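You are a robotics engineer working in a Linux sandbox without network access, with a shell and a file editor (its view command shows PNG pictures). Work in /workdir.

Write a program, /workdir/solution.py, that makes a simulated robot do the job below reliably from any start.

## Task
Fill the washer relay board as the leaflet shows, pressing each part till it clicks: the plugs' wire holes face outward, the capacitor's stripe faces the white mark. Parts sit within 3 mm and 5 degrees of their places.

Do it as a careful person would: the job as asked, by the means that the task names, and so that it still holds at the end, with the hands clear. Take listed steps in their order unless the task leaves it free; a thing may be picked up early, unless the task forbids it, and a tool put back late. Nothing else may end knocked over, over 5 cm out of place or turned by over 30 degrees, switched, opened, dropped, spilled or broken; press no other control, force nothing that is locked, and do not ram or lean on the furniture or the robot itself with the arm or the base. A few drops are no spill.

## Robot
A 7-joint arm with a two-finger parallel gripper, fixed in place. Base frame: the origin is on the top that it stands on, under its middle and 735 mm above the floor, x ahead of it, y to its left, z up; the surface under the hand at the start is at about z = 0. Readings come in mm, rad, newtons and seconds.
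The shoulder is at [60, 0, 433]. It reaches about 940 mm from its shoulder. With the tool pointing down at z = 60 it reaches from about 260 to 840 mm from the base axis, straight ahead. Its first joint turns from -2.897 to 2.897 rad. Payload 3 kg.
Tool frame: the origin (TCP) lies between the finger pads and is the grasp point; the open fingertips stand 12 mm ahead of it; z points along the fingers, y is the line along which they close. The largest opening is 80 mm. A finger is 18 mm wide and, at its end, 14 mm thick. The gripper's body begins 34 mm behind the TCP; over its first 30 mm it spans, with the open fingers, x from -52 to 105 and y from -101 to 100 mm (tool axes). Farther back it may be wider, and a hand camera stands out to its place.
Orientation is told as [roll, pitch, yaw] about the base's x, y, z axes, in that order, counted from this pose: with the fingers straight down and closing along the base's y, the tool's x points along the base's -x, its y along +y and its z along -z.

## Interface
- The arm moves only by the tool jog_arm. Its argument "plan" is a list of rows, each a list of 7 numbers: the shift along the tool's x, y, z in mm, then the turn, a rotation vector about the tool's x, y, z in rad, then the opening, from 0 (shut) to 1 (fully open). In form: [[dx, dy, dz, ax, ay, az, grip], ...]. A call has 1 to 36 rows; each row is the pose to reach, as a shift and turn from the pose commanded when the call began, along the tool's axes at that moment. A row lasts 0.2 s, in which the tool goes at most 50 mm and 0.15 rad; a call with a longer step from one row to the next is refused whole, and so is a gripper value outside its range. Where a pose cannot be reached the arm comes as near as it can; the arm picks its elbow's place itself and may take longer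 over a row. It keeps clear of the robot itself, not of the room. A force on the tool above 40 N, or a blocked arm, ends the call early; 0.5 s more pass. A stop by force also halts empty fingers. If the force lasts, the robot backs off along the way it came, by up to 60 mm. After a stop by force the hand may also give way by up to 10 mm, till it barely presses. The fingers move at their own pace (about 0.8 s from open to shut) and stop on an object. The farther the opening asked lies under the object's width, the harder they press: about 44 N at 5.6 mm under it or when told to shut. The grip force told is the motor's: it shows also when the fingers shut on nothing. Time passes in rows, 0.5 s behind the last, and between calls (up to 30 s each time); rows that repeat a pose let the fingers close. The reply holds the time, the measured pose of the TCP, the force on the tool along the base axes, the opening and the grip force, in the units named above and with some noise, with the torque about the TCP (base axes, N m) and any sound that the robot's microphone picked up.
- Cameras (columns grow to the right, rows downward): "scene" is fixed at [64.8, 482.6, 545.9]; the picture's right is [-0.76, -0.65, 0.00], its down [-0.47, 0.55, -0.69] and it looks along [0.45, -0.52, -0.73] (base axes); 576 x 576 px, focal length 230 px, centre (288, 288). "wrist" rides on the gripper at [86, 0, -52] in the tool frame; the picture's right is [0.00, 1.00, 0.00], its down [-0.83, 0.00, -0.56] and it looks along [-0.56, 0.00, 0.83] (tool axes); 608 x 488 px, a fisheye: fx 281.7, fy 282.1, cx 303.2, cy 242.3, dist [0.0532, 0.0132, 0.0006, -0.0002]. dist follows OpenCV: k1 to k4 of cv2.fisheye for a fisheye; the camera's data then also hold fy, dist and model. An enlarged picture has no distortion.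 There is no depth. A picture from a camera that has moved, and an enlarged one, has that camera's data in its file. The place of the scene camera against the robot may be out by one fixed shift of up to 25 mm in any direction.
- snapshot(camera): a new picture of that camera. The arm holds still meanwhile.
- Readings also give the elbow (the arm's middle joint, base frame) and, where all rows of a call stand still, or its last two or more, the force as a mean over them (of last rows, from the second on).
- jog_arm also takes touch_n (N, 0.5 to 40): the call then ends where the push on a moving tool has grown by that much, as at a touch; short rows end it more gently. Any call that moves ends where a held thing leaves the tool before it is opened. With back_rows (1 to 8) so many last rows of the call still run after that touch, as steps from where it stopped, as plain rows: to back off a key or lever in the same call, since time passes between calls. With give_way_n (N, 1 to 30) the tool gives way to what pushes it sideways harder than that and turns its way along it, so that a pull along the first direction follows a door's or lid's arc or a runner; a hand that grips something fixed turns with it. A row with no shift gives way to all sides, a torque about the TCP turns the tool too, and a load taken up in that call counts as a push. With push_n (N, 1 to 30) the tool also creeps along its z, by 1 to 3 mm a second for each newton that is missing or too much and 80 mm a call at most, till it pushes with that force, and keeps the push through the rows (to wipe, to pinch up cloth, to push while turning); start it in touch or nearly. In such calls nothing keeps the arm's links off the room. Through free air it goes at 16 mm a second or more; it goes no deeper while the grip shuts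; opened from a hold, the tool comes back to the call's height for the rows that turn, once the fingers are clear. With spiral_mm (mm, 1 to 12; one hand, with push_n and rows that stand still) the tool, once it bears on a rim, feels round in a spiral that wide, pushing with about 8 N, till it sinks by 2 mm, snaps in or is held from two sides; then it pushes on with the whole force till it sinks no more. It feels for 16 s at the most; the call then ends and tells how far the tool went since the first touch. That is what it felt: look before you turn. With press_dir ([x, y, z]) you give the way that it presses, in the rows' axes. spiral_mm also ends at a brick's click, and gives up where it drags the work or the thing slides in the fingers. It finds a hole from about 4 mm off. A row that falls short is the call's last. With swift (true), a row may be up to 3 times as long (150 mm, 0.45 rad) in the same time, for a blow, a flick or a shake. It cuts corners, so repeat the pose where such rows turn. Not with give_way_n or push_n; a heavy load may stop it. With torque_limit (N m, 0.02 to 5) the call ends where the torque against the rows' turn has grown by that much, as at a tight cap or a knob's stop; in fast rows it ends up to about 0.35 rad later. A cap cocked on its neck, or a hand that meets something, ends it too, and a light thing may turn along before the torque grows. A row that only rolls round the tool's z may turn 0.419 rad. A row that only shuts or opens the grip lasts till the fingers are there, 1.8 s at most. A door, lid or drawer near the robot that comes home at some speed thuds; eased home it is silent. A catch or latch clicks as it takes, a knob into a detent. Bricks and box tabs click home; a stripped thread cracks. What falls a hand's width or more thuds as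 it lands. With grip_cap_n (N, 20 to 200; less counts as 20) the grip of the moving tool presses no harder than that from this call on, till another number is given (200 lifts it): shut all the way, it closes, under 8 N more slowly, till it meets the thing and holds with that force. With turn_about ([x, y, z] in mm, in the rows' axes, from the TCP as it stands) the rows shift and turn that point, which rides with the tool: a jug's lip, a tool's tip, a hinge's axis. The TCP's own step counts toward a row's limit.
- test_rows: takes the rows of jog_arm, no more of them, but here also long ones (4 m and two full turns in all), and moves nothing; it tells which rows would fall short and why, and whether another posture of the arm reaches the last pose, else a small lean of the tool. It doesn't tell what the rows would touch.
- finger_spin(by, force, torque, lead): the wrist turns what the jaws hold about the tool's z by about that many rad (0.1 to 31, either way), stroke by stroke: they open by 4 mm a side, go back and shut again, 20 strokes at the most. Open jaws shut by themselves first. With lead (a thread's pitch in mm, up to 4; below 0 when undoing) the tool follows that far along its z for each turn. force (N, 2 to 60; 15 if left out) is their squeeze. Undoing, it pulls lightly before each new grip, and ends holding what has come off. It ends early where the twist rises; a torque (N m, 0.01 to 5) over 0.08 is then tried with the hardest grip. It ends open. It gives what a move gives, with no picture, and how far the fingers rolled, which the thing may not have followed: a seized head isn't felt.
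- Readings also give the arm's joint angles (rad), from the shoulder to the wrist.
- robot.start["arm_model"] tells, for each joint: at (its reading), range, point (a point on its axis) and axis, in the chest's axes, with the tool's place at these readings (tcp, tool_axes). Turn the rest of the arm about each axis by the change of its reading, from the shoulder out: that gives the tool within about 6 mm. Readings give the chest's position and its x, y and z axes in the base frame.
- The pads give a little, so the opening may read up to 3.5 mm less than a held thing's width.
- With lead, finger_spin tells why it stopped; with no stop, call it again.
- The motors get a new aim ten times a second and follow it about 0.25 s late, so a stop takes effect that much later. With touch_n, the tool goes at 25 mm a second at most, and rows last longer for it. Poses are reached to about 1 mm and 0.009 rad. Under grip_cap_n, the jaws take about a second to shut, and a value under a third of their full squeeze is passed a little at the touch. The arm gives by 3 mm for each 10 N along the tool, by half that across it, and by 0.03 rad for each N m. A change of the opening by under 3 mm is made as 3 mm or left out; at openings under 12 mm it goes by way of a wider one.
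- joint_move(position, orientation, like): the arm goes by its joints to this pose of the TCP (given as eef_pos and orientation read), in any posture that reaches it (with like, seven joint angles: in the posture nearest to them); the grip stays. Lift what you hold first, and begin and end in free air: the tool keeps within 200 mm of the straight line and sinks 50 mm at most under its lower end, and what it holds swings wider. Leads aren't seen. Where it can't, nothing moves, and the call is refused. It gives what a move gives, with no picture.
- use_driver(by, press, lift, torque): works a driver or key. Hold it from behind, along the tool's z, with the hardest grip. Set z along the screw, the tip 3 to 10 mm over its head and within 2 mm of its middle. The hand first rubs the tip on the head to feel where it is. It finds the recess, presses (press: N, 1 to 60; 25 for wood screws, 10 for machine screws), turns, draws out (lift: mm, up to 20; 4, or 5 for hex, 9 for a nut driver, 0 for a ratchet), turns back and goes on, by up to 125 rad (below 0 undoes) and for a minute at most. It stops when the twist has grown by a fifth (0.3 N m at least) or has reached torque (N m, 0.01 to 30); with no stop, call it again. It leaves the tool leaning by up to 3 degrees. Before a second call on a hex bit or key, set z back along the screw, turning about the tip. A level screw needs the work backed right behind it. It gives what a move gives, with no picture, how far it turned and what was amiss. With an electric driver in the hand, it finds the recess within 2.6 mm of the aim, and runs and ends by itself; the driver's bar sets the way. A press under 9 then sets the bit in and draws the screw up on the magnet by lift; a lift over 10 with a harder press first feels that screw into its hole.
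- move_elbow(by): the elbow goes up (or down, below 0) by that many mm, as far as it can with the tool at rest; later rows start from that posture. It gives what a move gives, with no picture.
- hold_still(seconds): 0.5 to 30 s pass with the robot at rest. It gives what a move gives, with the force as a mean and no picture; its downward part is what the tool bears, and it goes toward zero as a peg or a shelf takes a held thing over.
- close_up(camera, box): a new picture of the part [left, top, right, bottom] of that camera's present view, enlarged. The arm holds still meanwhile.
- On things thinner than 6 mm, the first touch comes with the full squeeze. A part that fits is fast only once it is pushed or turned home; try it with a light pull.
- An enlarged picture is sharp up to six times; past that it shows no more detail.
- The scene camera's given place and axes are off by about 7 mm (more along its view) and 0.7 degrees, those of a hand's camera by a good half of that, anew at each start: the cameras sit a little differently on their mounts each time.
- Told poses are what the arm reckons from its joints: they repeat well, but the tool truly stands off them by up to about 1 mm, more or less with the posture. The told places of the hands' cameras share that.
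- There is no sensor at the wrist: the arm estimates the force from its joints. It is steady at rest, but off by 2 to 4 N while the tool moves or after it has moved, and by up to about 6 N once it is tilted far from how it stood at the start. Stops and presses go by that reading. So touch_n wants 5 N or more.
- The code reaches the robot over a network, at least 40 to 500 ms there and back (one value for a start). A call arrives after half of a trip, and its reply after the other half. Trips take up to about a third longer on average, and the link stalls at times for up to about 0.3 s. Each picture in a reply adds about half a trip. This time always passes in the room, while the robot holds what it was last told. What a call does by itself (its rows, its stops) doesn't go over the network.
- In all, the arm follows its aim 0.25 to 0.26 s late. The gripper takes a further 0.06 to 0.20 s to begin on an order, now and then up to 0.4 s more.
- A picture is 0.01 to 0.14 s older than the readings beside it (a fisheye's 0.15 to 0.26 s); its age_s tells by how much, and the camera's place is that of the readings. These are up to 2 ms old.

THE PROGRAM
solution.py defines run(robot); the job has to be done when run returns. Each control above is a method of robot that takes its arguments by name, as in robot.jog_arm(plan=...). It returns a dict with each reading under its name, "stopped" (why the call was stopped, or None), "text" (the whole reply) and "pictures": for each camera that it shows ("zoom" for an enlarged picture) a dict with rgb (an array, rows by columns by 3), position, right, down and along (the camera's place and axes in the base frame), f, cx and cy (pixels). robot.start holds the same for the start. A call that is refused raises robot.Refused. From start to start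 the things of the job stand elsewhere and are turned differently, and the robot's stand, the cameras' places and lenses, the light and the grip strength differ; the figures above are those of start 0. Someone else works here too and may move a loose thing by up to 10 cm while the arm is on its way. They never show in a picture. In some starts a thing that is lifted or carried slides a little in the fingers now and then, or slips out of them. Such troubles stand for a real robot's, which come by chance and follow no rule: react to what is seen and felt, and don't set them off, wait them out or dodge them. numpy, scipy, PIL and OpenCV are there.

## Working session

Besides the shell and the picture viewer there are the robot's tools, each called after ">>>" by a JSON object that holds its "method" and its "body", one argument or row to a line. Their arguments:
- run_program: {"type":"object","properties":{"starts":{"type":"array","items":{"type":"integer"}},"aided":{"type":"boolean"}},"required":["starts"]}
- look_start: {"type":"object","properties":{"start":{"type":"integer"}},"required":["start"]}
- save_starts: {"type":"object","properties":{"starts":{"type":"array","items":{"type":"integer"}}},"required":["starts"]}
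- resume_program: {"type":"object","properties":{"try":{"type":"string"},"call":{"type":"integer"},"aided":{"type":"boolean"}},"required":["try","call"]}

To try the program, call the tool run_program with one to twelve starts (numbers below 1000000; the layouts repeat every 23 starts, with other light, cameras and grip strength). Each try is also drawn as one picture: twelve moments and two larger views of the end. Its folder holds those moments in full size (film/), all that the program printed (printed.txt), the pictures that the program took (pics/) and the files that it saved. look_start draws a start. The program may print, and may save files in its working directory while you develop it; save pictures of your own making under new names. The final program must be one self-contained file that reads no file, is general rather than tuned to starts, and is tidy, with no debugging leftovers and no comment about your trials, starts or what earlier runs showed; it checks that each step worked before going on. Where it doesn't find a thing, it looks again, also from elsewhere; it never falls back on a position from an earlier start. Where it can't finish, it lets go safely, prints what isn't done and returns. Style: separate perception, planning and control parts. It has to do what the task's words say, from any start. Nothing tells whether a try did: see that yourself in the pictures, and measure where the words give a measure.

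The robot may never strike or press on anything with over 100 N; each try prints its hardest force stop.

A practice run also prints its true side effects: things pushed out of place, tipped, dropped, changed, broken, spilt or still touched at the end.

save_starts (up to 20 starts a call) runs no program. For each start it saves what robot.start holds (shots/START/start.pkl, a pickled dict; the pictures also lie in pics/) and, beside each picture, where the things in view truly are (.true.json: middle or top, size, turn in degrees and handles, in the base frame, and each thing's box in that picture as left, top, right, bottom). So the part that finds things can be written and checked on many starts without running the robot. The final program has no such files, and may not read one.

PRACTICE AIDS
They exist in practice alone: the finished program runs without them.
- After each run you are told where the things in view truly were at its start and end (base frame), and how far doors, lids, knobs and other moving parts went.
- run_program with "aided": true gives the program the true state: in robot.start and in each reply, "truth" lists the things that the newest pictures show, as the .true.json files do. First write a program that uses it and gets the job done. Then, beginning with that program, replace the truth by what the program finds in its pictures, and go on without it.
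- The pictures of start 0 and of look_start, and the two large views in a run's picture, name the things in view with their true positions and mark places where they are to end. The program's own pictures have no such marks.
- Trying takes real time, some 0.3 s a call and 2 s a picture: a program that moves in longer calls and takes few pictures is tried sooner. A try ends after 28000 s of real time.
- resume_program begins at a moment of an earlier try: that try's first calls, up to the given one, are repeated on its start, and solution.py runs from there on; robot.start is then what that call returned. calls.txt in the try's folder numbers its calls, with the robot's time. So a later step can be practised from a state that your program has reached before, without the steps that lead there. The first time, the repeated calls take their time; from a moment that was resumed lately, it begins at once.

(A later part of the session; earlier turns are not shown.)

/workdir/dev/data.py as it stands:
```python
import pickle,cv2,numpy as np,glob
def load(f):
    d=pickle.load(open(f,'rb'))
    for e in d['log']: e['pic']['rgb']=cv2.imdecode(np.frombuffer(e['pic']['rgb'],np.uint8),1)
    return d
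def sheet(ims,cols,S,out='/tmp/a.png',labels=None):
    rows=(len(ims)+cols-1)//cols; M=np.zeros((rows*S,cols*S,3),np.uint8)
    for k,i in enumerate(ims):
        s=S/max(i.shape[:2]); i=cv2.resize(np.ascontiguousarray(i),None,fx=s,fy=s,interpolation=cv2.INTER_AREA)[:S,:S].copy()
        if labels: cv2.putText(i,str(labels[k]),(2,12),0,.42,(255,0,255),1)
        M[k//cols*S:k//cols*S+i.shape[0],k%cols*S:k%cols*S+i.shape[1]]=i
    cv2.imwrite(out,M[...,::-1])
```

```bash
cd /workdir && cat src/r_moves.py src/t_arm.py; cat dev/lib.py dev/dev2.py
```

```text
# ======================================================================================
# Planning: grips, and where to put a part
# ======================================================================================

PAD = grid(spaced(-8, 8, 1.6), [0], spaced(-4, 11.2, 1.6))
FITTING_TILTS = np.array([0, -12, 12, -22, 22, -30, 30, 38]) * DEG
TILT_LIMITS = (-30 * DEG, 46 * DEG)
HOVER = 17.0


@dataclass
class Move:
    """Taking a part, and bringing it to a socket or to a place on the bench."""
    part: Part
    take: Reach
    bring: Reach
    way: list
    socket: Socket = None
    rests: np.ndarray = None

    @property
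    def held(self):
        return inverse(self.take.tool) @ self.part.place


def tool_pose(point, closing, tilt, tip, back=0.0):
    """A tool that closes along a bearing, is tilted about that line, and has its fingers' lowest edge at a height.

    A tilt above zero raises the camera. The tool stands over the point, or back from it towards the wrist.
    """
    axes = turn(Z * (closing - np.pi / 2)) @ TOOL_DOWN @ turn(Y * tilt)
    height = tip + FINGERTIP * np.cos(tilt) + 9 * abs(np.sin(tilt))
    return pose(axes, point * (1, 1, 0) + Z * height - back * np.sign(tilt) * turn(Z * closing) @ Y)


def pad_share(kind, held):
    """The share of a pad that bears on a held part."""
    points = apply(inverse(held), PAD)
    inside = kind.box.distance(points) < 0
    if kind.round and abs(held[1, 2]) < 0.7:
        return 2.5 * np.mean(inside & (np.linalg.norm(points[:, :2], axis=1) < 3))
    return inside.mean()


def span_between_pads(kind, held):
    """From where to where a part reaches along the line on which the fingers close."""
    points = apply(held, part_skin(kind, 1.5))
    across = points[np.abs(points[:, 0]) < max(12, np.abs(points[:, 0]).min() + 3), 1]
    return across.min(), across.max()


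def width_of(kind, held):
    return np.ptp(span_between_pads(kind, held))


def load_of(kind, held):
    return apply(held, part_skin(kind, 5.0))


def taking(space, part, tool, play=(14, 10, 7)):
    """How to take a part with the tool at a pose, or None."""
    held = inverse(tool) @ part.place
    tips = apply(tool, finger_points(20))[:, 2].min()
    width = width_of(part.kind, held)
    return space.reach(tool, [width + extra for extra in play], part.skin[:, 2].max() - tips + 14, load_of(part.kind, held))


def connect(space, part, joints, opening, pairs):
    """The cheapest pair of reaches between which the arm can carry a part, and the way to the first; or None."""
    options = []
    for cost, take, bring in pairs:
        costs = take.costs_from(joints)[:, None] + bring.costs_from(take.joints)
        first, second = np.unravel_index(costs.argmin(), costs.shape)
        options.append((cost + costs.min(), take, bring, take.joints[first], bring.joints[second]))
    around = Space(space.boxes[:-len(OWN_BOXES)] + [part.box], space.heaps, space.give)
    for _, take, bring, first, second in sorted(options, key=lambda option: option[0])[:4]:
        held = inverse(take.tool) @ part.place
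        way = around.path(joints, first, take.opening)
        if way is not None and space.path(first, second, width_of(part.kind, held), load_of(part.kind, held)) is not None:
            return take, bring, way
    return None


def seating_reaches(space, board, socket):
    """The ways for the hand to hold a part in its socket, with a cost for each; the simplest come first."""
    seat, kind = board @ socket.seat, socket.kind
    closings = np.arange(0, 360, 30 if kind.round else 90) * DEG
    for tilt, closing in itertools.product(FITTING_TILTS, closings):
        for clearance in (3, 7, 11):
            tool = tool_pose(seat[:3, 3], yaw_of(seat) + closing, tilt, SOCKET_TOP + clearance)
            held = inverse(tool) @ seat
            share = pad_share(kind, held)
            width = width_of(kind, held)
            reach = share > 0.22 and space.reach(tool, (width + 9, width + 5), 36, load_of(kind, held), upright=True)
            if reach:
                yield abs(tilt) / (11 * DEG) + max(0.6 - share, 0) * 2 + 0.3 * abs(np.sin(closing)), reach
                break


def fitting_pairs(scene, space, part, socket, seatings):
    """Pairs of reaches that take an upright part as it stands and hold it in its socket."""
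    standing = flat_pose(*part.middle[:2], yaw_of(part.place), part.middle[2])
    spins = [0] if part.kind.keyed else np.arange(0, 360, 30 if part.kind.round else 180) * DEG
    for (cost, bring), spin in itertools.product(seatings, spins):
        tool = standing @ flat_pose(0, 0, spin) @ inverse(scene.board @ socket.seat) @ bring.tool
        take = taking(space, part, tool)
        if take:
            yield cost + scene.reluctance(tool) + scene.reluctance(bring.tool), take, bring


def plan_fitting(scene, space, part, socket, seatings, joints, opening):
    pairs = list(itertools.islice(fitting_pairs(scene, space, part, socket, seatings), 14))
    found = connect(space, part, joints, opening, pairs)
    return found and Move(part, *found, socket=socket)


def free_places(scene, part):
    """Points on the bench or the plate with room round them, the handiest first."""
    places = []
    others = [box for box in scene.boxes(part)[1:]] + [STAND.grown((0, 0, 90))]
    for point in apply(scene.home, grid(np.arange(-375, 376, 30), np.arange(-240, 301, 30), [0])):
        ground, step_distance = ground_under(point, scene.board)
        point[2] = ground
        room = min(scene.heaps.distance(point), *(box.distance(point) for box in others))
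        radius = np.linalg.norm(point[:2] - SHOULDER[:2])
        swept = ground == 0 and any(PLATE.placed(board).distance(point) < 45 for board in scene.kept_free)
        if step_distance > 36 and room > 42 and 220 < radius < 680 and not swept:
            errand = np.linalg.norm(point - part.middle) + 0.7 * np.linalg.norm(point - scene.board[:3, 3])
            places.append((errand / 330 + max(140 - room, 0) / 45 + abs(radius - 420) / 400, point))
    return [point for _, point in sorted(places, key=lambda place: place[0])]


def tipping_angle(kind, rotation, way):
    """How far a part that rests with a rotation can be tipped along a level way before it falls over."""
    return np.arctan2(np.abs(way @ rotation) @ kind.half, depth_below(kind, rotation))


def tumbling_grips(part):
    """Tilted grips after which a level turn of the wrist sets the part down a quarter turn nearer to upright.

    Gives a cost, the tool's pose, and its tilt on setting down.
    """
    ground = part.skin[:, 2].min()
    if abs(part.place[2, 2]) < 0.5:
        sides = [part.place[:3, 2]]
    else:
        sides = [part.place[:3, axis] * sign for axis in (1, 0) for sign in (1, -1)]
    for side in sides:
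        bearing = np.arctan2(side[1], side[0])
        turned = turn(np.cross(unit(side * (1, 1, 0)), Z) * np.pi / 2) @ part.place[:3, :3]
        most = tipping_angle(part.kind, turned, side)
        for tilt, lean, back, tip in itertools.product(np.array([46, 42, -30, -26]) * DEG, np.array([13, 17, 21]) * DEG,
                                                       (1, 3, 5, 7), (1.8, 4, 10.8)):
            last = tilt - np.sign(tilt) * (np.pi / 2 - lean)
            if lean < 0.62 * most and TILT_LIMITS[0] - 0.02 < last < TILT_LIMITS[1] + 0.02:
                tool = tool_pose(part.middle, bearing + np.sign(tilt) * np.pi / 2, tilt, ground + tip, back)
                share = pad_share(part.kind, inverse(tool) @ part.place)
                if share > 0.17:
                    yield 3 * (0.6 - share) + 2 * lean / most, tool, last


def carrying_grips(part):
    """Grips that take a part as it lies; those that are out of line with it swing it round as they shut."""
    skin = part.skin
    flat = [axis for axis in part.place[:3, :3].T if abs(axis[2]) < 0.75]
    aligned = [np.arctan2(axis[1], axis[0]) + turned for axis in flat for turned in (0, np.pi)]
    low, high = skin[:, 2].min(), skin[:, 2].max()
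    tips = sorted({max(low, 0) + 2.2, *(tip for tip in (PLATE_TOP + 1.6, SOCKET_TOP + 1.6, high - 9, high - 5) if tip > low + 4)})
    for closing in aligned + list(np.arange(0, 360, 12) * DEG):
        askew = 0 if stands_round(part.kind, part.place) else min(abs(wrap(closing - other)) for other in aligned)
        for tilt, tip in itertools.product(np.array([0, 14, -14, 28, -27, 40]) * DEG, tips):
            tool = tool_pose(part.middle, closing, tilt, tip)
            tool = tool @ pose(None, Y * np.mean(span_between_pads(part.kind, inverse(tool) @ part.place)))
            share = pad_share(part.kind, inverse(tool) @ part.place)
            if share > 0.08:
                yield 4 * max(0.45 - share, 0) + askew / (14 * DEG) + abs(tilt) / (25 * DEG), tool, tilt


def setting_down(kind, held, tilt, point, closing):
    """The tool's pose at which a held part touches the ground at a point, and the pose in which the part comes to rest."""
    tool = tool_pose(np.zeros(3), closing, tilt, 0)
    skin = apply(tool @ held, part_skin(kind))
    place = tool @ held
    tool = shifted(tool, point - (*place[:2, 3], skin[:, 2].min()))
    place = tool @ held
    if kind.round and abs(place[2, 2]) < 0.7:
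        up = unit(Z - place[2, 2] * place[:3, 2])
    else:
        up = place[:3, np.abs(place[2, :3]).argmax()]
        up = up * np.sign(up[2])
    righting = turn(unit(np.cross(up, Z)) * np.arccos(min(up[2], 1)))
    pivot = apply(place, part_skin(kind))
    pivot = pivot[pivot[:, 2] < point[2] + 0.3].mean(0)
    rotation = righting @ place[:3, :3]
    middle = pivot + righting @ (place[:3, 3] - pivot)
    return tool, pose(rotation, (*middle[:2], point[2] + depth_below(kind, rotation)))


def setting_reaches(scene, space, part, held, tilt, closing, wanted):
    """Ways to set a held part down at a tilt of the tool such that it is wanted where it comes to rest."""
    width, load = width_of(part.kind, held), load_of(part.kind, held)
    for point in free_places(scene, part)[:40]:
        count = 0
        for swing in sorted(np.arange(-180, 180, 30) * DEG, key=abs):
            tool, rests = setting_down(part.kind, held, tilt, point, closing + swing)
            reach = not scene.reluctance(tool) and space.reach(tool, (width + 16, width + 10), 42, load)
            if reach and reach.costs.min() < 1.5 and wanted(Part(part.kind, rests, True)):
                yield reach, rests
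                count += 1
                if count == 3:
                    break


def plan_setting(scene, space, part, grips, wanted, joints, opening):
    """A move with one of some grips to a free place, or None."""
    tried = 0
    for cost, tool, tilt in sorted(((cost + scene.reluctance(tool), tool, tilt) for cost, tool, tilt in grips),
                                   key=lambda grip: grip[0]):
        held = inverse(tool) @ part.place
        trial = setting_down(part.kind, held, tilt, np.zeros(3), 0)[0]
        if apply(trial, np.concatenate([finger_points(20), BODY_POINTS - Z * 0]))[:, 2].min() < 1.5 and tilt != 0:
            continue
        take = taking(space, part, tool)
        if not take or take.costs.min() > 2.5 + tried:
            continue
        closing = np.arctan2(tool[1, 1], tool[0, 1])
        options = list(itertools.islice(setting_reaches(scene, space, part, held, tilt, closing, wanted), 6))
        found = connect(space, part, joints, opening, [(0.08 * rank, take, reach) for rank, (reach, _) in enumerate(options)])
        if found:
            return Move(part, *found, rests=next(rests for reach, rests in options if reach is found[1]))
        tried += 1
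        if tried == 4:
            break
    return None


def plan_move(scene, part, socket, joints, opening):
    """The next move that brings a part nearer to its socket, or just onto free ground if there is none; or None."""
    for give in (0, 14, 35):
        space = scene.space(part, give)
        seatings = list(itertools.islice(seating_reaches(space, scene.board, socket), 12)) if socket else []

        def wanted(resting):
            if resting.upright:
                return not socket or any(fitting_pairs(scene, space, resting, socket, seatings[:4]))
            grips = sorted(tumbling_grips(resting), key=lambda grip: grip[0])[:8]
            return any(taking(space, resting, tool) for _, tool, _ in grips)

        move = None
        if part.upright and socket:
            move = plan_fitting(scene, space, part, socket, seatings, joints, opening)
        elif not part.upright and part.lean < 5 * DEG:
            move = plan_setting(scene, space, part, tumbling_grips(part), wanted, joints, opening)
        move = move or plan_setting(scene, space, part, carrying_grips(part), wanted, joints, opening)
        if move:
            return move
    return None


# ======================================================================================
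# Control: the arm, the fingers and the camera
# ======================================================================================

class Blocked(Exception):
    """A motion could not be planned or did not go as planned."""


class Arm:
    """The robot's controls, with the pose that is commanded and the one that is measured."""

    def __init__(self, robot):
        self.robot, self.lens = robot, Lens()
        self.read(robot.start)
        self.aim, self.grip_aim = self.tool, self.opening
        self.fisheye = robot.start["pictures"]["wrist"]
        self.at_rest = True

    def read(self, reply):
        self.reply = reply
        self.tool = pose(Rotation.from_euler("xyz", reply["orientation"]).as_matrix() @ TOOL_DOWN, reply["eef_pos"])
        self.joints = np.array(reply["joint angles"], float)
        self.opening = float(reply["gripper_width"])
        self.force = np.array(reply.get("mean force", reply["force"]), float)
        self.stopped = reply["stopped"] if "stopped" in reply else None
        self.heard = str(reply.get("heard") or "")
        return reply

    def rows(self, tools, **options):
        """Goes through tool poses, one to a row. Tells whether it came to the last of them."""
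        changes = [inverse(self.aim) @ tool for tool in tools]
        plan = [[*map(float, change[:3, 3]), *map(float, turn_vector(change[:3, :3])), self.grip_aim / FULL_OPENING]
                for change in changes]
        self.read(self.robot.jog_arm(plan=plan, **options))
        self.aim = self.tool if self.stopped or "push_n" in options else tools[-1]
        self.at_rest = False
        return not self.stopped

    def line(self, target, step=25.0, rest=0, **options):
        """Goes straight to a pose, by at most a step to a row. Tells whether it came there."""
        distance, angle = gap(self.aim, target)
        count = int(np.ceil(max(distance / step, angle / min(0.13, step / 100), 1)))
        tools = [between(self.aim, target, (index + 1) / count) for index in range(count)] + [target] * rest
        return all(self.rows(tools[first:first + 36], **options) for first in range(0, len(tools), 36))

    def grip(self, opening):
        self.grip_aim = float(np.clip(opening, 0, FULL_OPENING))
        self.rows([self.aim])

    def follow(self, way):
        """Goes by the joints through a list of postures."""
        for posture in way:
            start = self.joints
            count = max(1, int(np.ceil(np.abs(posture - start).max() / 1.1)))
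            for joints in np.linspace(start, posture, count + 1)[1:]:
                tool = link_poses(joints)[-1]
                angles = Rotation.from_matrix(tool[:3, :3] @ TOOL_DOWN).as_euler("xyz")
                try:
                    self.read(self.robot.joint_move(position=tool[:3, 3].tolist(), orientation=angles.tolist(),
                                                    like=joints.tolist()))
                except self.robot.Refused as refusal:
                    raise Blocked(f"the arm refused a move ({refusal})")
                self.aim, self.at_rest = self.tool if self.stopped else tool, False
                if self.stopped:
                    raise Blocked(f"the arm was stopped ({self.stopped})")

    def settle(self):
        if not self.at_rest:
            self.read(self.robot.hold_still(seconds=0.5))
            self.at_rest = True

    def snapshot(self):
        self.settle()
        picture = self.robot.snapshot(camera="wrist")["pictures"]["wrist"]
        return View(picture, self.lens, self.tool, self.opening)

    def close_up(self, point, radius):
        """An enlarged picture of what lies within a radius of a point."""
        self.settle()
        wide, camera = View(self.fisheye, self.lens, self.tool, self.opening), self.tool @ CAMERA_MOUNT
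        size = np.array(wide.rgb.shape[1::-1])
        half = np.clip(wide.focal[0] * np.arctan2(radius, np.linalg.norm(point - camera[:3, 3])), 50, 190)
        middle = np.clip(wide.pixels(point, camera @ nudge(self.lens.error)), half, size - half)
        box = [int(value) for value in (*(middle - half), *(middle + half))]
        picture = self.robot.close_up(camera="wrist", box=box)["pictures"]["zoom"]
        return View(picture, self.lens, self.tool, self.opening)
import sys,glob,time,pickle; sys.path.insert(0,'/workdir/dev')
from data import load,sheet
for _f in sorted(glob.glob('/workdir/src/*.py')): exec(compile(open(_f).read(),_f,'exec'))
exec(open('/workdir/dev/layouts.py').read())
BP={v[2]:flat_pose(*v[0],v[1]*DEG) for v in LAY.values()}
np.set_printoptions(precision=3,suppress=True,linewidth=170)
def dataset(k):
    d=load(f'/workdir/data/{k}.pkl'); lens=Lens(); V={}
    for e in d['log']:
        if e['tag']=='scene0': continue
        v=View(e['pic'],lens,e['tool'],e['open']); v.P=e['P']; v.true_tool=e['tool']; V.setdefault(e['tag'],[]).append(v)
    return V,lens,d['things']
def draw(view,pts,col=(255,0,255),im=None,up=1):
    im=cv2.resize(view.rgb,None,fx=up,fy=up,interpolation=cv2.INTER_CUBIC) if im is None else im
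    for p in view.pixels(pts): 
        q=np.round((p+.5)*up-.5).astype(int)
        if 0<=q[0]<im.shape[1] and 0<=q[1]<im.shape[0]: im[q[1],q[0]]=col; im[q[1],q[0]-1]=col; im[q[1]-1,q[0]]=col
    return im
def save(im,f='/tmp/a.png'): cv2.imwrite(f,np.ascontiguousarray(im[...,::-1]))
def cdataset(k):
    V,lens,th=dataset(k); lens.error,lens.balance,B=pickle.load(open('/workdir/data/cal.pkl','rb'))[k]
    return V,lens,th,B
NAMES={'small transformer':TRANSFORMER,'can capacitor':CAPACITOR,'heat sink':HEAT_SINK,'heater relay':HEATER_RELAY,'cube relay':CUBE_RELAY,'round buzzer':BUZZER,'fuse carrier':FUSE,'red terminal plug':RED_PLUG,'white terminal plug':WHITE_PLUG,'blue terminal plug':BLUE_PLUG}
def crop(v,P,r,S=96,im=None):
    c=v.pixels(np.array(P,float)); h=r*v.scale(np.array(P,float))
    M=np.array([[2*h/S,0,c[0]-h],[0,2*h/S,c[1]-h]])
    return cv2.warpAffine(v.rgb if im is None else im,M,(S,S),flags=cv2.WARP_INVERSE_MAP|cv2.INTER_LINEAR)
def scene_of(k):
    B,L,h,parts=pickle.load(open(f'/workdir/data/scene{k}.pkl','rb'))
    H=Heaps.__new__(Heaps); vars(H).update(h); H.distances=H.distances.astype(np.float32)
    S=Scene(B,leaflet_boxes(L),H); S.parts=[Part(KINDS[i],T,True) for i,T in parts]; return S

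import pickle
def viewing_pose(target, azimuth, elevation, distance, off_axis=0.0):
    along = np.array([np.cos(azimuth) * np.cos(elevation), np.sin(azimuth) * np.cos(elevation), -np.sin(elevation)])
    right = np.array([-np.sin(azimuth), np.cos(azimuth), 0])
    axes = np.column_stack([right, np.cross(along, right), along]) @ turn(X * off_axis)
    return pose(axes, target - along * distance) @ inverse(CAMERA_MOUNT)
class Proxy:
    def __init__(s,r,note): s.r=r; s.note=note; s.start=note(r.start); s.Refused=r.Refused
    def __getattr__(s,n): return lambda **k: s.note(getattr(s.r,n)(**k))
class Dev(Arm):
    def __init__(s,robot):
        s.things=[]; super().__init__(Proxy(robot,s.note)); s.S=Space([]); s.load=None
    def note(s,r):
        t=r.get('truth',[]); t=t['things'] if isinstance(t,dict) else t
        for x in t:
            s.things=[y for y in s.things if not(y['name']==x['name'] and (x['name']!='cube relay' or np.linalg.norm(np.subtract(y['centre'],x['centre']))<8))]+[x]
        return r
    def show(s,tag):
        r=s.reply; E=inverse(s.aim)@s.tool
        print(tag,r['t'],r['eef_pos'],'err',E[:3,3].round(1),(turn_vector(E[:3,:3])*57.3).round(1),'F',s.force.round(1),'T',r['torque'],'w',r['gripper_width'],r['grasp_force'],(s.stopped or '')[:150],s.heard)
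    def rows(s,tools,**o):
        ok=super().rows(tools,**o); s.show('rows'); return ok
    def travel(s,tools,margin=5,w=None):
        opts=[]; w=w or s.opening
        for T in tools:
            if s.S.hand_room(T,w,s.load)<margin: continue
            Q,c=s.S.good_postures(T)
            if len(Q):
                c=c+0.4*np.linalg.norm(Q-s.joints,axis=1); i=np.argmin(c); opts.append((c[i],Q[i],T))
        for c,q,T in sorted(opts,key=lambda o:o[0])[:4]:
            way=s.S.path(s.joints,q,w,s.load)
            if way is not None: s.follow(way); s.show('travel'); return T
        print('NO WAY',len(opts),tools[0][:3,3].round()); return None
    def get(s,name): return [x for x in s.things if name in x['name']]
    def tell(s,name):
        for x in s.get(name): print('   ',{k:x[k] for k in x if k not in('box','size')})
    def space(s):
        B=[]
        for x in s.things:
            n=x['name']
            if 'leaflet' in n:
                F=flat_pose(*x['centre'][:2],x['yaw']*DEG)
                B+=[Box.spanning((-215,-100+z*0.5,0),(215,100,z+45)).placed(F) for z in range(0,260,45)]
            elif 'fixture' in n:
                F=flat_pose(*x['centre'][:2],x['yaw']*DEG); s.F=F
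                B+=[Box.spanning((-335,-80,0),(335,80,9)).placed(F),Box.spanning((-109,-69,0),(109,69,27)).placed(F),Box.spanning((-900,390,0),(900,500,1500)).placed(F),Box.spanning((-900,-500,0),(-620,500,1500)).placed(F),Box.spanning((600,-300,0),(1200,500,260)).placed(F),
                    Box.spanning((380,-80,0),(600,120,80)).placed(F),Box.spanning((-600,-60,0),(-390,160,90)).placed(F)]
            elif 'size' in x and max(x['size'])<40:
                h=max(x['size'])*0.6; B.append(Box.spanning((x['centre'][0]-h,x['centre'][1]-h,0),(x['centre'][0]+h,x['centre'][1]+h,x['foot_top_z'][1])))
        s.S=Space(B)
    def begin(s):
        s.line(shifted(s.tool,Z*(390-s.tool[2,3])),step=45)
        s.S=Space([Box.spanning((-900,-900,0),(900,900,280))])
        s.travel([viewing_pose(np.array([270,0,0.]),0,90*DEG,520)])
        s.snapshot()
        c,y,_=[LAY[tuple(x['centre'][:2])] for x in s.things if tuple(x['centre'][:2]) in LAY][0]
        if not s.get('fixture'): s.things.append(dict(name='relay fixture plate',centre=[*c,13],yaw=y))
        s.space()
SOCK=dict(T1=(-68,36),C1=(-20,38),HS=(24,38),K4=(73,38),K1=(-66,-2),K2=(-21,-2),K3=(24,-2),BZ=(72,-2),F=(-70,-42),R=(-24,-42),W=(20,-42),B=(69,-42))
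def down(p,close_yaw,flip=False):
    return pose(turn(Z*(close_yaw-np.pi/2+(np.pi if flip else 0)))@TOOL_DOWN,p)
```

```bash
cd /workdir && cat dev/run_collect.py dev/t_board.py dev/t_locate.py dev/t_plan.py dev/mkscenes.py dev/layouts.py dev/data.py; ls runs | head -30; ls data | head -60
```

```text
def run(robot):
    d=Dev(robot); d.begin()
    d.space(); F=d.F
    b=d.get('washer')[0]; d.zoom(np.array(b['centre'],float),150,'over_board')
    for u in (250,-250):
        P=apply(F,[u,130,0])
        d.travel([viewing_pose(P,yaw_of(F)-np.pi/2+a*DEG,e*DEG,520,5*DEG) for a in (0,-30,30) for e in (90,100)]); d.snap('wrist','map'); d.space()
    az=np.arange(12)*30*DEG
    for u in (-290,290):
        P=apply(F,[u,-20,0])
        d.travel([viewing_pose(P,a,e*DEG,380,12*DEG) for a in az for e in (90,)]) is not None or d.travel([viewing_pose(P,a,e*DEG,400,6*DEG) for a in az for e in (75,)])
        d.snap('wrist','station'); d.zoom(P,240,'wide'); d.space()
        for x in list(d.things):
            if 'size' in x and max(x['size'])<40 and (inverse(F)@[*x['centre'],1])[0]*u>0: d.zoom(np.array(x['centre'],float),30,'far:'+x['name'])
    P=apply(F,[0,0,27])
    for a0,e,dist in ((180,65,260),(100,55,240),(260,55,240),(0,85,250)):
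        if d.travel([viewing_pose(P,yaw_of(F)+np.pi/2+(a0+da)*DEG,(e+de)*DEG,dist+dd,4*DEG) for da in (0,-15,15) for de in (0,8) for dd in (0,40)]) is not None: d.zoom(P,125,'board')
    for x in list(d.things):
        if 'size' in x and max(x['size'])<40:
            P=np.array(x['centre'],float); done=[]
            for k in range(2):
                A=[a for a in az+0.1*len(d.log) if all(abs(wrap(a-b))>1.3 for b in done)]
                T=d.travel([viewing_pose(P,a,45*DEG,175,-8*DEG) for a in A])
                if T is None: continue
                done.append(yaw_of(T)+np.pi); d.zoom(P,30,'near:'+x['name'])
    pickle.dump(dict(log=d.log,things=d.things),open('data.pkl','wb'))
exec(open('/workdir/dev/lib.py').read())
CAL={}
for k in range(23):
    V,lens,th=dataset(k); t=time.time()
    g=spot_board(V['over'][0],np.array([270,0,0]),480)[0]; t1=time.time()-t
    e=inverse(BP[k])@g
    v=V['over_board'][0]; b,ag=fit_board(v,g); g2=level(v,b)
    views=[];boards=[];ags=[ag]
    for v in V['board']:
        b,a=fit_board(v,g2,reach=18,swing=0); ags.append(a)
        if a>.4: views.append(v); boards.append(b)
    lens.error,B,worst=calibrate(views,boards); e2=inverse(BP[k])@B
    lens.balance=colour_balance(views,B)
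    print(k,e[:2,3].round(),round(yaw_of(e)/DEG),np.round(ags,2),'|',e2[:2,3].round(2),round(yaw_of(e2)/DEG,2),round(worst,2),lens.error[:3].round(1),lens.balance,round(t1,1),round(time.time()-t,1))
    CAL[k]=(lens.error,lens.balance,B)
pickle.dump(CAL,open('/workdir/data/cal.pkl','wb'))
exec(open('/workdir/dev/lib.py').read())
import os; ONLY=os.environ.get('ONLY',''); mode=sys.argv[1]; ks=[int(a) for a in sys.argv[2:]] or range(23)
rng=np.random.default_rng(0); R={}
for k in ks:
    V,lens,th,B=cdataset(k); t0=time.time(); out=[]
    for t in th:
        if t['name'] not in NAMES or ONLY not in t['name']: continue
        kind=NAMES[t['name']]; P=np.array(t['centre'],float)
        vs=[v for m in (('far','near') if mode=='both' else (mode,)) for v in V.get(m+':'+t['name'],[]) if np.linalg.norm(v.P-P)<6 and v.shows(P+grid((-8,8),(-8,8),[0])).mean()>.7 and v.rgb.std()>12 and not any(Box.spanning(*b).placed(B).hides(P[None],v.eye)[0] for b in [((-600,-60,0),(-385,160,125)),((390,-80,0),(600,120,70))])]
        if mode=='far': vs=vs[:1]
        if mode=='both': vs=vs[:2]
        if len(vs)<1+(mode=='both'): continue
        seed=P+np.r_[rng.uniform(-1,1,2)*(6 if mode=='far' else 3),0]
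        T,sc=locate(kind,vs,seed,10 if mode=='far' else 6,B)
        tilt=np.degrees(np.arccos(abs(T[2,2]))); tt=min(t['tilt'],180-t['tilt']); e=T[:3,3]-P
        if kind is CUBE_RELAY: tilt=min((tilt,np.degrees(np.arccos(abs(T[2,0])))),key=lambda a:abs(a-tt))
        bad=np.abs(e).max()>3.3 or abs(tilt-tt)>8
        ims=[crop(v,P,26,150,draw(v,apply(T,visible_wire(part_wire(kind))(v,T).points))) for v in vs]
        out.append(dict(k=k,name=t['name'],T=T,score=sc,bad=bad,ims=ims,P=P,truth=t))
        if bad or sc<.55: print(k,t['name'],'err',e.round(1),'tilt',round(tilt),tt,'score',round(sc,2),'BAD' if bad else '')
    R[k]=out; print(k,len(out),round(time.time()-t0,1),flush=True) if k==ks[0] else 0
pickle.dump(R,open(f'/tmp/loc_{mode}.pkl','wb'))
A=[o for k in R for o in R[k]]
for n in NAMES: print(n,np.percentile([o['score'] for o in A if o['name']==n] or [0],[0,10,50,90]).round(2))
L=[(i,f"{o['k']} {o['score']:.2f}{' BAD'*int(o['bad'])}") for o in A if o['bad'] or o['score']<.55 for i in o['ims']]
if L: sheet([l[0] for l in L],12,150,out=f'/tmp/{mode}.png',labels=[l[1] for l in L])
exec(open('/workdir/dev/lib.py').read())
def desc(T): return f"{np.degrees(np.arcsin(T[2,0])):.0f}"
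def dry(S,k,q=np.array([0,-.2,0,2.3,0,1.0,-.3])):
    t0=time.time(); log=[]
    for s in SOCKETS:
        row=''
        for it in range(5):
            for p in S.loose(s.kind):
                m=plan_move(S,p,s,q,80)
                if m: break
            if not m: row+='NOPLAN'+str(apply(inverse(S.home),p.middle).round()); S.parts.remove(p); break
            q=m.bring.joints[m.bring.costs_from(m.way[-1]).argmin()]
            if m.socket: p.place,p.socket=S.board@s.seat,s; row+='I'+(desc(m.bring.tool) if abs(m.bring.tool[2,0])>.01 else ''); break
            flip=abs(m.rests[2,2]-p.place[2,2])>.7 and p.lean<.09
            row+=('F' if flip else 'M')+desc(m.take.tool)+','; p.place=m.rests
        log.append(s.name+':'+row)
    print(k,round(time.time()-t0),' '.join(log),flush=True)
if __name__=='__main__' and sys.argv[0].endswith('t_plan.py'):
    for k in map(int,sys.argv[1:]): dry(scene_of(k),k)
exec(open('/workdir/dev/lib.py').read())
R=pickle.load(open('/tmp/loc_near.pkl','rb')); out={}
for k in range(int(sys.argv[1]),23,2):
    V,lens,th,B=cdataset(k); vs=V['over']+V.get('map',[])+V['station']
    L=find_leaflet(vs,B); fb=leaflet_boxes(L); H=Heaps(vs,B,fb); parts=[]
    for t in th:
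        if t['name'] not in NAMES: continue
        kind=NAMES[t['name']]; P=np.array(t['centre'],float)
        ok=lambda m:[v for v in V.get(m+':'+t['name'],[]) if np.linalg.norm(v.P-P)<6 and v.shows(P+grid((-8,8),(-8,8),[0])).mean()>.7 and v.rgb.std()>12 and not H.hides(P[None],v.eye)[0] and not any(Box.spanning(*b).placed(B).hides(P[None],v.eye)[0] for b in [((-600,-60,0),(-385,160,125))])]
        near=ok('near'); far=ok('far')[:1]; use=near if len(near)>1 else near+far
        if not use: print(k,t['name'],'unseen'); T=pose(turn(Z*t['yaw']*DEG)@turn(X*t['tilt']*DEG),P)
        else:
            T,sc=locate(kind,use,P,3,B); T,a,b=orient(kind,near+far,T); tilt=np.degrees(np.arccos(T[2,2]))
            if abs(tilt-t['tilt'])>6 or np.abs(T[:3,3]-P).max()>2.5: print(k,t['name'],round(tilt),t['tilt'],(T[:3,3]-P).round(1),round(sc,2),len(near),len(far))
        parts.append((KINDS.index(kind),T))
    H.distances=H.distances.astype(np.float16)
    pickle.dump((B,L,vars(H),parts),open(f'/workdir/data/scene{k}.pkl','wb'))
LAY={(393.0, 18.0): ([244.0, 81.0], -45.0, 0), (398.0, -52.0): ([244.0, 81.0], -45.0, 0), (313.0, 40.0): ([209, 117], -45, 1), (311.0, -55.0): ([209, 117], -45, 1), (220.0, -134.0): ([293.0, -32.0], -135.0, 2), (166.0, -145.0): ([293.0, -32.0], -135.0, 2), (381.0, 22.0): ([244.0, 81.0], -45.0, 3), (349.0, -40.0): ([244.0, 81.0], -45.0, 3), (372.0, -453.0): ([230, -115], -90, 4), (307.0, -334.0): ([230, -115], -90, 4), (249.0, -300.0): ([230, -115], -90, 5), (268.0, -243.0): ([230, -115], -90, 5), (460.0, -10.0): ([209.0, 117.0], -45.0, 6), (351.0, 65.0): ([209.0, 117.0], -45.0, 6), (278.0, -284.0): ([230.0, -115.0], -90.0, 7), (167.0, -294.0): ([230.0, -115.0], -90.0, 7), (153.0, -304.0): ([230.0, -115.0], -90.0, 8), (159.0, -266.0): ([230.0, -115.0], -90.0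, 8), (198.0, -303.0): ([230.0, -115.0], -90.0, 9), (132.0, -295.0): ([230.0, -115.0], -90.0, 9), (330.0, -565.0): ([230.0, -215.0], -90.0, 10), (170.0, -399.0): ([230.0, -215.0], -90.0, 10), (275.0, -249.0): ([230.0, -115.0], -90.0, 11), (177.0, -287.0): ([230.0, -115.0], -90.0, 11), (163.0, -172.0): ([230.0, -15.0], -90.0, 12), (308.0, -289.0): ([230.0, -15.0], -90.0, 12), (261.0, -153.0): ([230, -15], -90, 13), (261.0, -187.0): ([230, -15], -90, 13), (285.0, -244.0): ([230.0, -115.0], -90.0, 14), (151.0, -265.0): ([230.0, -115.0], -90.0, 14), (309.0, -439.0): ([230.0, -215.0], -90.0, 15), (268.0, -353.0): ([230.0, -215.0], -90.0, 15), (308.0, -543.0): ([230.0, -215.0], -90.0, 16), (324.0, -494.0): ([230.0, -215.0], -90.0, 16), (166.0, -307.0): ([230.0, -115.0], -90.0, 17), (260.0, -247.0): ([230.0, -115.0], -90.0, 17), (283.0, 242.0): ([230.0, 385.0], -90.0, 18), (158.0, 248.0): ([230.0, 385.0], -90.0, 18), (325.0, -445.0): ([230.0, -115.0], -90.0, 19), (237.0, -298.0): ([230.0, -115.0], -90.0, 19), (273.0, -81.0): ([230.0, 85.0], -90.0, 20), (167.0, -77.0): ([230.0, 85.0], -90.0, 20), (331.0, 81.0): ([173.0, 152.0], -45.0, 21), (253.0, 45.0): ([173.0, 152.0], -45.0, 21), (244.0, -3.0): ([230.0, 185.0], -90.0, 22), (168.0, 53.0): ([230.0, 185.0], -90.0, 22)}
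import pickle,cv2,numpy as np,glob
def load(f):
    d=pickle.load(open(f,'rb'))
    for e in d['log']: e['pic']['rgb']=cv2.imdecode(np.frombuffer(e['pic']['rgb'],np.uint8),1)
    return d
def sheet(ims,cols,S,out='/tmp/a.png',labels=None):
    rows=(len(ims)+cols-1)//cols; M=np.zeros((rows*S,cols*S,3),np.uint8)
    for k,i in enumerate(ims):
        s=S/max(i.shape[:2]); i=cv2.resize(np.ascontiguousarray(i),None,fx=s,fy=s,interpolation=cv2.INTER_AREA)[:S,:S].copy()
        if labels: cv2.putText(i,str(labels[k]),(2,12),0,.42,(255,0,255),1)
        M[k//cols*S:k//cols*S+i.shape[0],k%cols*S:k%cols*S+i.shape[1]]=i
    cv2.imwrite(out,M[...,::-1])
002_start1
004_start22
005_start22
006_start21
007_start22
008_start22
009_start113
009_start114
010_start100
010_start101
010_start102
010_start92
010_start93
010_start94
010_start95
010_start96
010_start97
010_start98
010_start99
011_start103
011_start104
011_start105
011_start106
011_start107
011_start108
011_start109
011_start110
011_start111
011_start112
011_start113
0.pkl
1.pkl
10.pkl
11.pkl
12.pkl
13.pkl
14.pkl
15.pkl
16.pkl
17.pkl
18.pkl
19.pkl
2.pkl
20.pkl
21.pkl
22.pkl
3.pkl
4.pkl
5.pkl
6.pkl
7.pkl
8.pkl
9.pkl
cal.pkl
scene0.pkl
scene1.pkl
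scene10.pkl
scene11.pkl
scene12.pkl
scene13.pkl
scene14.pkl
scene15.pkl
scene16.pkl
scene17.pkl
scene18.pkl
scene19.pkl
scene2.pkl
scene20.pkl
scene21.pkl
scene22.pkl
scene3.pkl
scene4.pkl
scene5.pkl
scene6.pkl
scene7.pkl
scene8.pkl
scene9.pkl
things.pkl
```

View /workdir/start0/pics/000_scene.png

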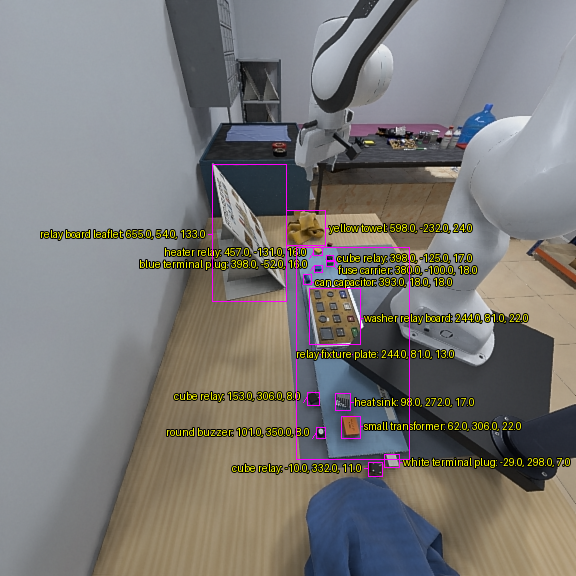

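```bash
cd /workdir && ls runs/008_start22 runs/008_start22/pics | head -40; head -12 runs/008_start22/calls.txt | cut -c1-200; cat runs/008_start22/pics/$(ls runs/008_start22/pics | grep zoom | grep json | head -1) | head -c 900; df -h /workdir | tail -1; du -sh runs; cut -c1-260 runs/008_start22/printed.txt | tail -32
```

```text
runs/008_start22:
calls.txt
film
film.png
pics
printed.txt
solution.py

runs/008_start22/pics:
000_scene.json
000_scene.png
000_wrist.json
000_wrist.png
005_zoom.json
005_zoom.png
010_zoom.json
010_zoom.png
016_zoom.json
016_zoom.png
021_zoom.json
021_zoom.png
026_zoom.json
026_zoom.png
031_zoom.json
031_zoom.png
036_zoom.json
036_zoom.png
041_zoom.json
041_zoom.png
046_zoom.json
046_zoom.png
051_zoom.json
051_zoom.png
057_zoom.json
057_zoom.png
062_zoom.json
062_zoom.png
069_zoom.json
069_zoom.png
073_zoom.json
1 2.7 s joint_move
2 5.1 s joint_move
3 6.3 s jog_arm
4 6.3 s close_up
5 8.3 s jog_arm
6 12.1 s joint_move
7 13.3 s jog_arm
8 13.4 s close_up
9 14.6 s jog_arm
10 18.5 s joint_move
11 19.6 s jog_arm
12 19.7 s close_up
{"position": [215.7, 369.9, 143.6], "right": [-0.9194, 0.3932, -0.0038], "down": [0.3237, 0.7624, 0.5604], "along": [0.2233, 0.514, -0.8282], "f": 1680.1, "cx": 311.4, "cy": 268.5, "age_s": 0.233}/dev/vda        252G  3.2G   79G   4% /
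1.1G	runs
go t 48.8 [302.7, 498.5, 157.0] [-0.002, 0.0, 0.196] F [0.0, 1.1, -1.8] w 80.0 0.0 q [1.606, 0.557, -0.454, 2.166, 0.487, 0.517, 0.586] STOP None []
jm t 50.1 [252.6, 513.1, 157.2] [0.002, -0.002, -0.157] F [0.2, 0.5, -0.7] w 80.0 0.1 q [1.925, 0.627, -0.667, 2.169, 0.723, 0.578, 0.878] STOP None []
go t 51.4 [253.1, 512.3, 85.8] [0.002, 0.0, -0.155] F [0.5, -0.2, 0.2] w 80.0 0.0 q [1.798, 0.777, -0.511, 2.096, 0.838, 0.478, 0.796] STOP None []
go t 52.7 [253.0, 513.6, 157.7] [0.002, 0.0, -0.155] F [0.5, 0.0, -1.3] w 80.0 0.0 q [1.916, 0.621, -0.66, 2.168, 0.712, 0.576, 0.883] STOP None []
jm t 56.4 [253.5, 513.3, 156.7] [0.004, -0.004, 2.986] F [-0.4, -0.5, -0.5] w 80.0 0.1 q [0.278, 0.78, 0.899, 2.133, -0.974, 0.726, -1.141] STOP None []
go t 57.5 [252.6, 513.3, 86.6] [0.005, -0.004, 2.985] F [0.4, -0.7, -0.3] w 80.0 0.1 q [0.394, 0.911, 0.747, 2.059, -1.098, 0.646, -1.07] STOP None []
go t 58.8 [253.1, 512.1, 157.7] [0.002, -0.002, 2.983] F [-0.6, 0.6, -1.3] w 80.0 0.0 q [0.286, 0.764, 0.887, 2.142, -0.962, 0.71, -1.145] STOP None []
jm t 61.8 [300.3, 199.8, 199.6] [0.002, -0.002, -0.005] F [0.2, 0.7, 0.2] w 80.0 0.1 q [-0.339, -0.239, 1.243, 2.953, 0.723, 0.346, 0.209] STOP None []
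jm t 65.1 [259.8, -114.0, 157.9] [-0.002, 0.002, 1.571] F [-0.4, -0.3, 0.0] w 80.0 0.0 q [-0.871, 0.241, 0.532, 2.738, 2.578, -0.229, 1.77] STOP None []
go t 66.3 [260.4, -113.7, 72.7] [-0.002, 0.0, 1.573] F [0.0, 0.8, 0.5] w 80.0 0.1 q [-0.26, 0.52, -0.042, 2.653, 2.581, 0.04, 1.831] STOP None []
go t 67.6 [259.0, -114.1, 158.2] [-0.002, 0.005, 1.574] F [0.1, 0.6, 0.0] w 80.0 0.0 q [-0.857, 0.236, 0.52, 2.742, 2.578, -0.227, 1.77] STOP None []
jm t 69.5 [251.2, -5.9, 148.4] [-0.002, 0.003, 2.737] F [-1.1, -0.1, -0.3] w 80.0 0.0 q [-0.152, 0.182, 0.407, 2.889, 2.416, -0.11, 1.377] STOP None []
go t 70.9 [250.1, -6.3, 62.4] [-0.002, 0.002, 2.733] F [0.4, 0.5, -0.1] w 80.0 0.1 q [0.414, 0.55, -0.166, 2.749, 2.627, 0.175, 1.189] STOP None []
go t 72.5 [251.9, -5.8, 148.0] [0.0, -0.002, 2.731] F [-0.3, 0.6, -0.9] w 80.0 0.0 q [-0.192, 0.19, 0.442, 2.883, 2.407, -0.119, 1.384] STOP None []
REF it found no way there; nothing moved
REF it found no way there; nothing moved
jm t 75.1 [216.3, -132.3, 157.8] [0.0, -0.002, 2.234] F [-0.2, -0.1, -0.9] w 80.0 0.1 q [-1.21, 0.201, 0.785, 2.869, 2.316, -0.192, 1.292] STOP None []
go t 76.7 [217.2, -133.1, 72.6] [0.001, -0.002, 2.236] F [0.3, 1.0, -1.2] w 80.0 0.1 q [-0.18, 0.513, -0.195, 2.756, 2.443, 0.15, 1.246] STOP None []
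go t 78.4 [216.6, -132.0, 158.6] [0.003, 0.0, 2.234] F [-0.3, 0.7, -1.5] w 80.0 0.0 q [-1.121, 0.194, 0.667, 2.843, 2.442, -0.19, 1.134] STOP None []
jm t 80.1 [211.7, -150.0, 158.2] [0.002, 0.002, 1.194] F [0.2, 1.2, -0.9] w 80.0 0.0 q [-0.995, 0.208, 0.351, 2.761, 2.763, -0.201, 1.67] STOP None []
go t 81.2 [211.5, -150.2, 72.6] [0.002, 0.002, 1.192] F [-0.1, 0.0, -0.4] w 80.0 0.0 q [-0.539, 0.517, -0.054, 2.679, 2.707, 0.058, 1.799] STOP None []
go t 82.5 [212.2, -149.7, 158.4] [0.002, 0.005, 1.194] F [0.4, -1.0, -1.7] w 80.0 0.0 q [-1.014, 0.204, 0.398, 2.772, 2.704, -0.201, 1.754] STOP None []
jm t 87.2 [330.0, 250.1, 149.4] [0.002, 0.0, 0.002] F [-0.2, -0.3, -0.1] w 80.0 0.0 q [1.401, 0.257, -0.496, 2.758, 0.667, 0.197, 0.262] STOP None []
go t 88.7 [268.3, 253.1, 80.7] [0.002, -0.004, 0.0] F [-0.2, -0.3, 0.4] w 43.0 0.0 q [0.918, 0.501, 0.204, 2.677, 1.279, -0.103, -0.178] STOP None []
go t 91.3 [267.7, 252.7, 39.1] [0.002, 0.0, 0.0] F [0.1, -0.2, 0.2] w 43.0 0.1 q [0.567, 0.737, 0.482, 2.609, 1.154, -0.346, -0.194] STOP stopped in row 5: the force on the tool changed by as much as was asked; the commanded pose now lies on the row's line, as
grip t 92.8 [267.8, 253.0, 39.1] [0.002, 0.0, 0.0] F [-0.4, -0.3, 0.6] w 37.0 28.6 q [0.567, 0.737, 0.482, 2.608, 1.154, -0.346, -0.194] STOP None []
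go t 93.8 [267.9, 253.1, 39.4] [0.004, 0.0, 0.0] F [0.0, -0.6, -1.0] w 0.0 20.2 q [0.569, 0.733, 0.482, 2.608, 1.155, -0.344, -0.195] STOP stopped in row 2: the force on the tool passed its limit at 44 N (the readings are from after the stop); the commanded po
   TRUTH {'name': 'relay fixture plate', 'centre': [230.0, 185.0, 13.0], 'size': [670.0, 160.0, 26.0], 'yaw': -90.0, 'tilt': 0, 'foot_top_z': [0.0, 26.0]}
   TRUTH {'name': 'washer relay board', 'centre': [230.0, 185.0, 22.0], 'size': [200.0, 120.0, 10.0], 'yaw': -90.0, 'tilt': 0, 'foot_top_z': [17.0, 27.0]}
go t 95.3 [268.0, 252.7, 34.4] [0.002, 0.0, 0.0] F [-1.1, -0.6, 2.0] w 0.0 19.8 q [0.555, 0.757, 0.487, 2.602, 1.134, -0.361, -0.185] STOP None [('stops so far', '1, the hardest at 44 N')]
grip t 100.9 [268.0, 253.2, 34.5] [0.006, -0.001, 0.002] F [-0.6, 1.2, 4.0] w 7.0 0.1 q [0.548, 0.761, 0.494, 2.604, 1.124, -0.37, -0.182] STOP None [('stops so far', '1, the hardest at 44 N')]
go t 102.1 [268.4, 253.0, 119.4] [0.006, 0.0, 0.0] F [-0.1, -0.9, -2.0] w 7.0 0.1 q [1.25, 0.319, -0.131, 2.794, 1.023, 0.049, 0.103] STOP None [('stops so far', '1, the hardest at 44 N')]
```

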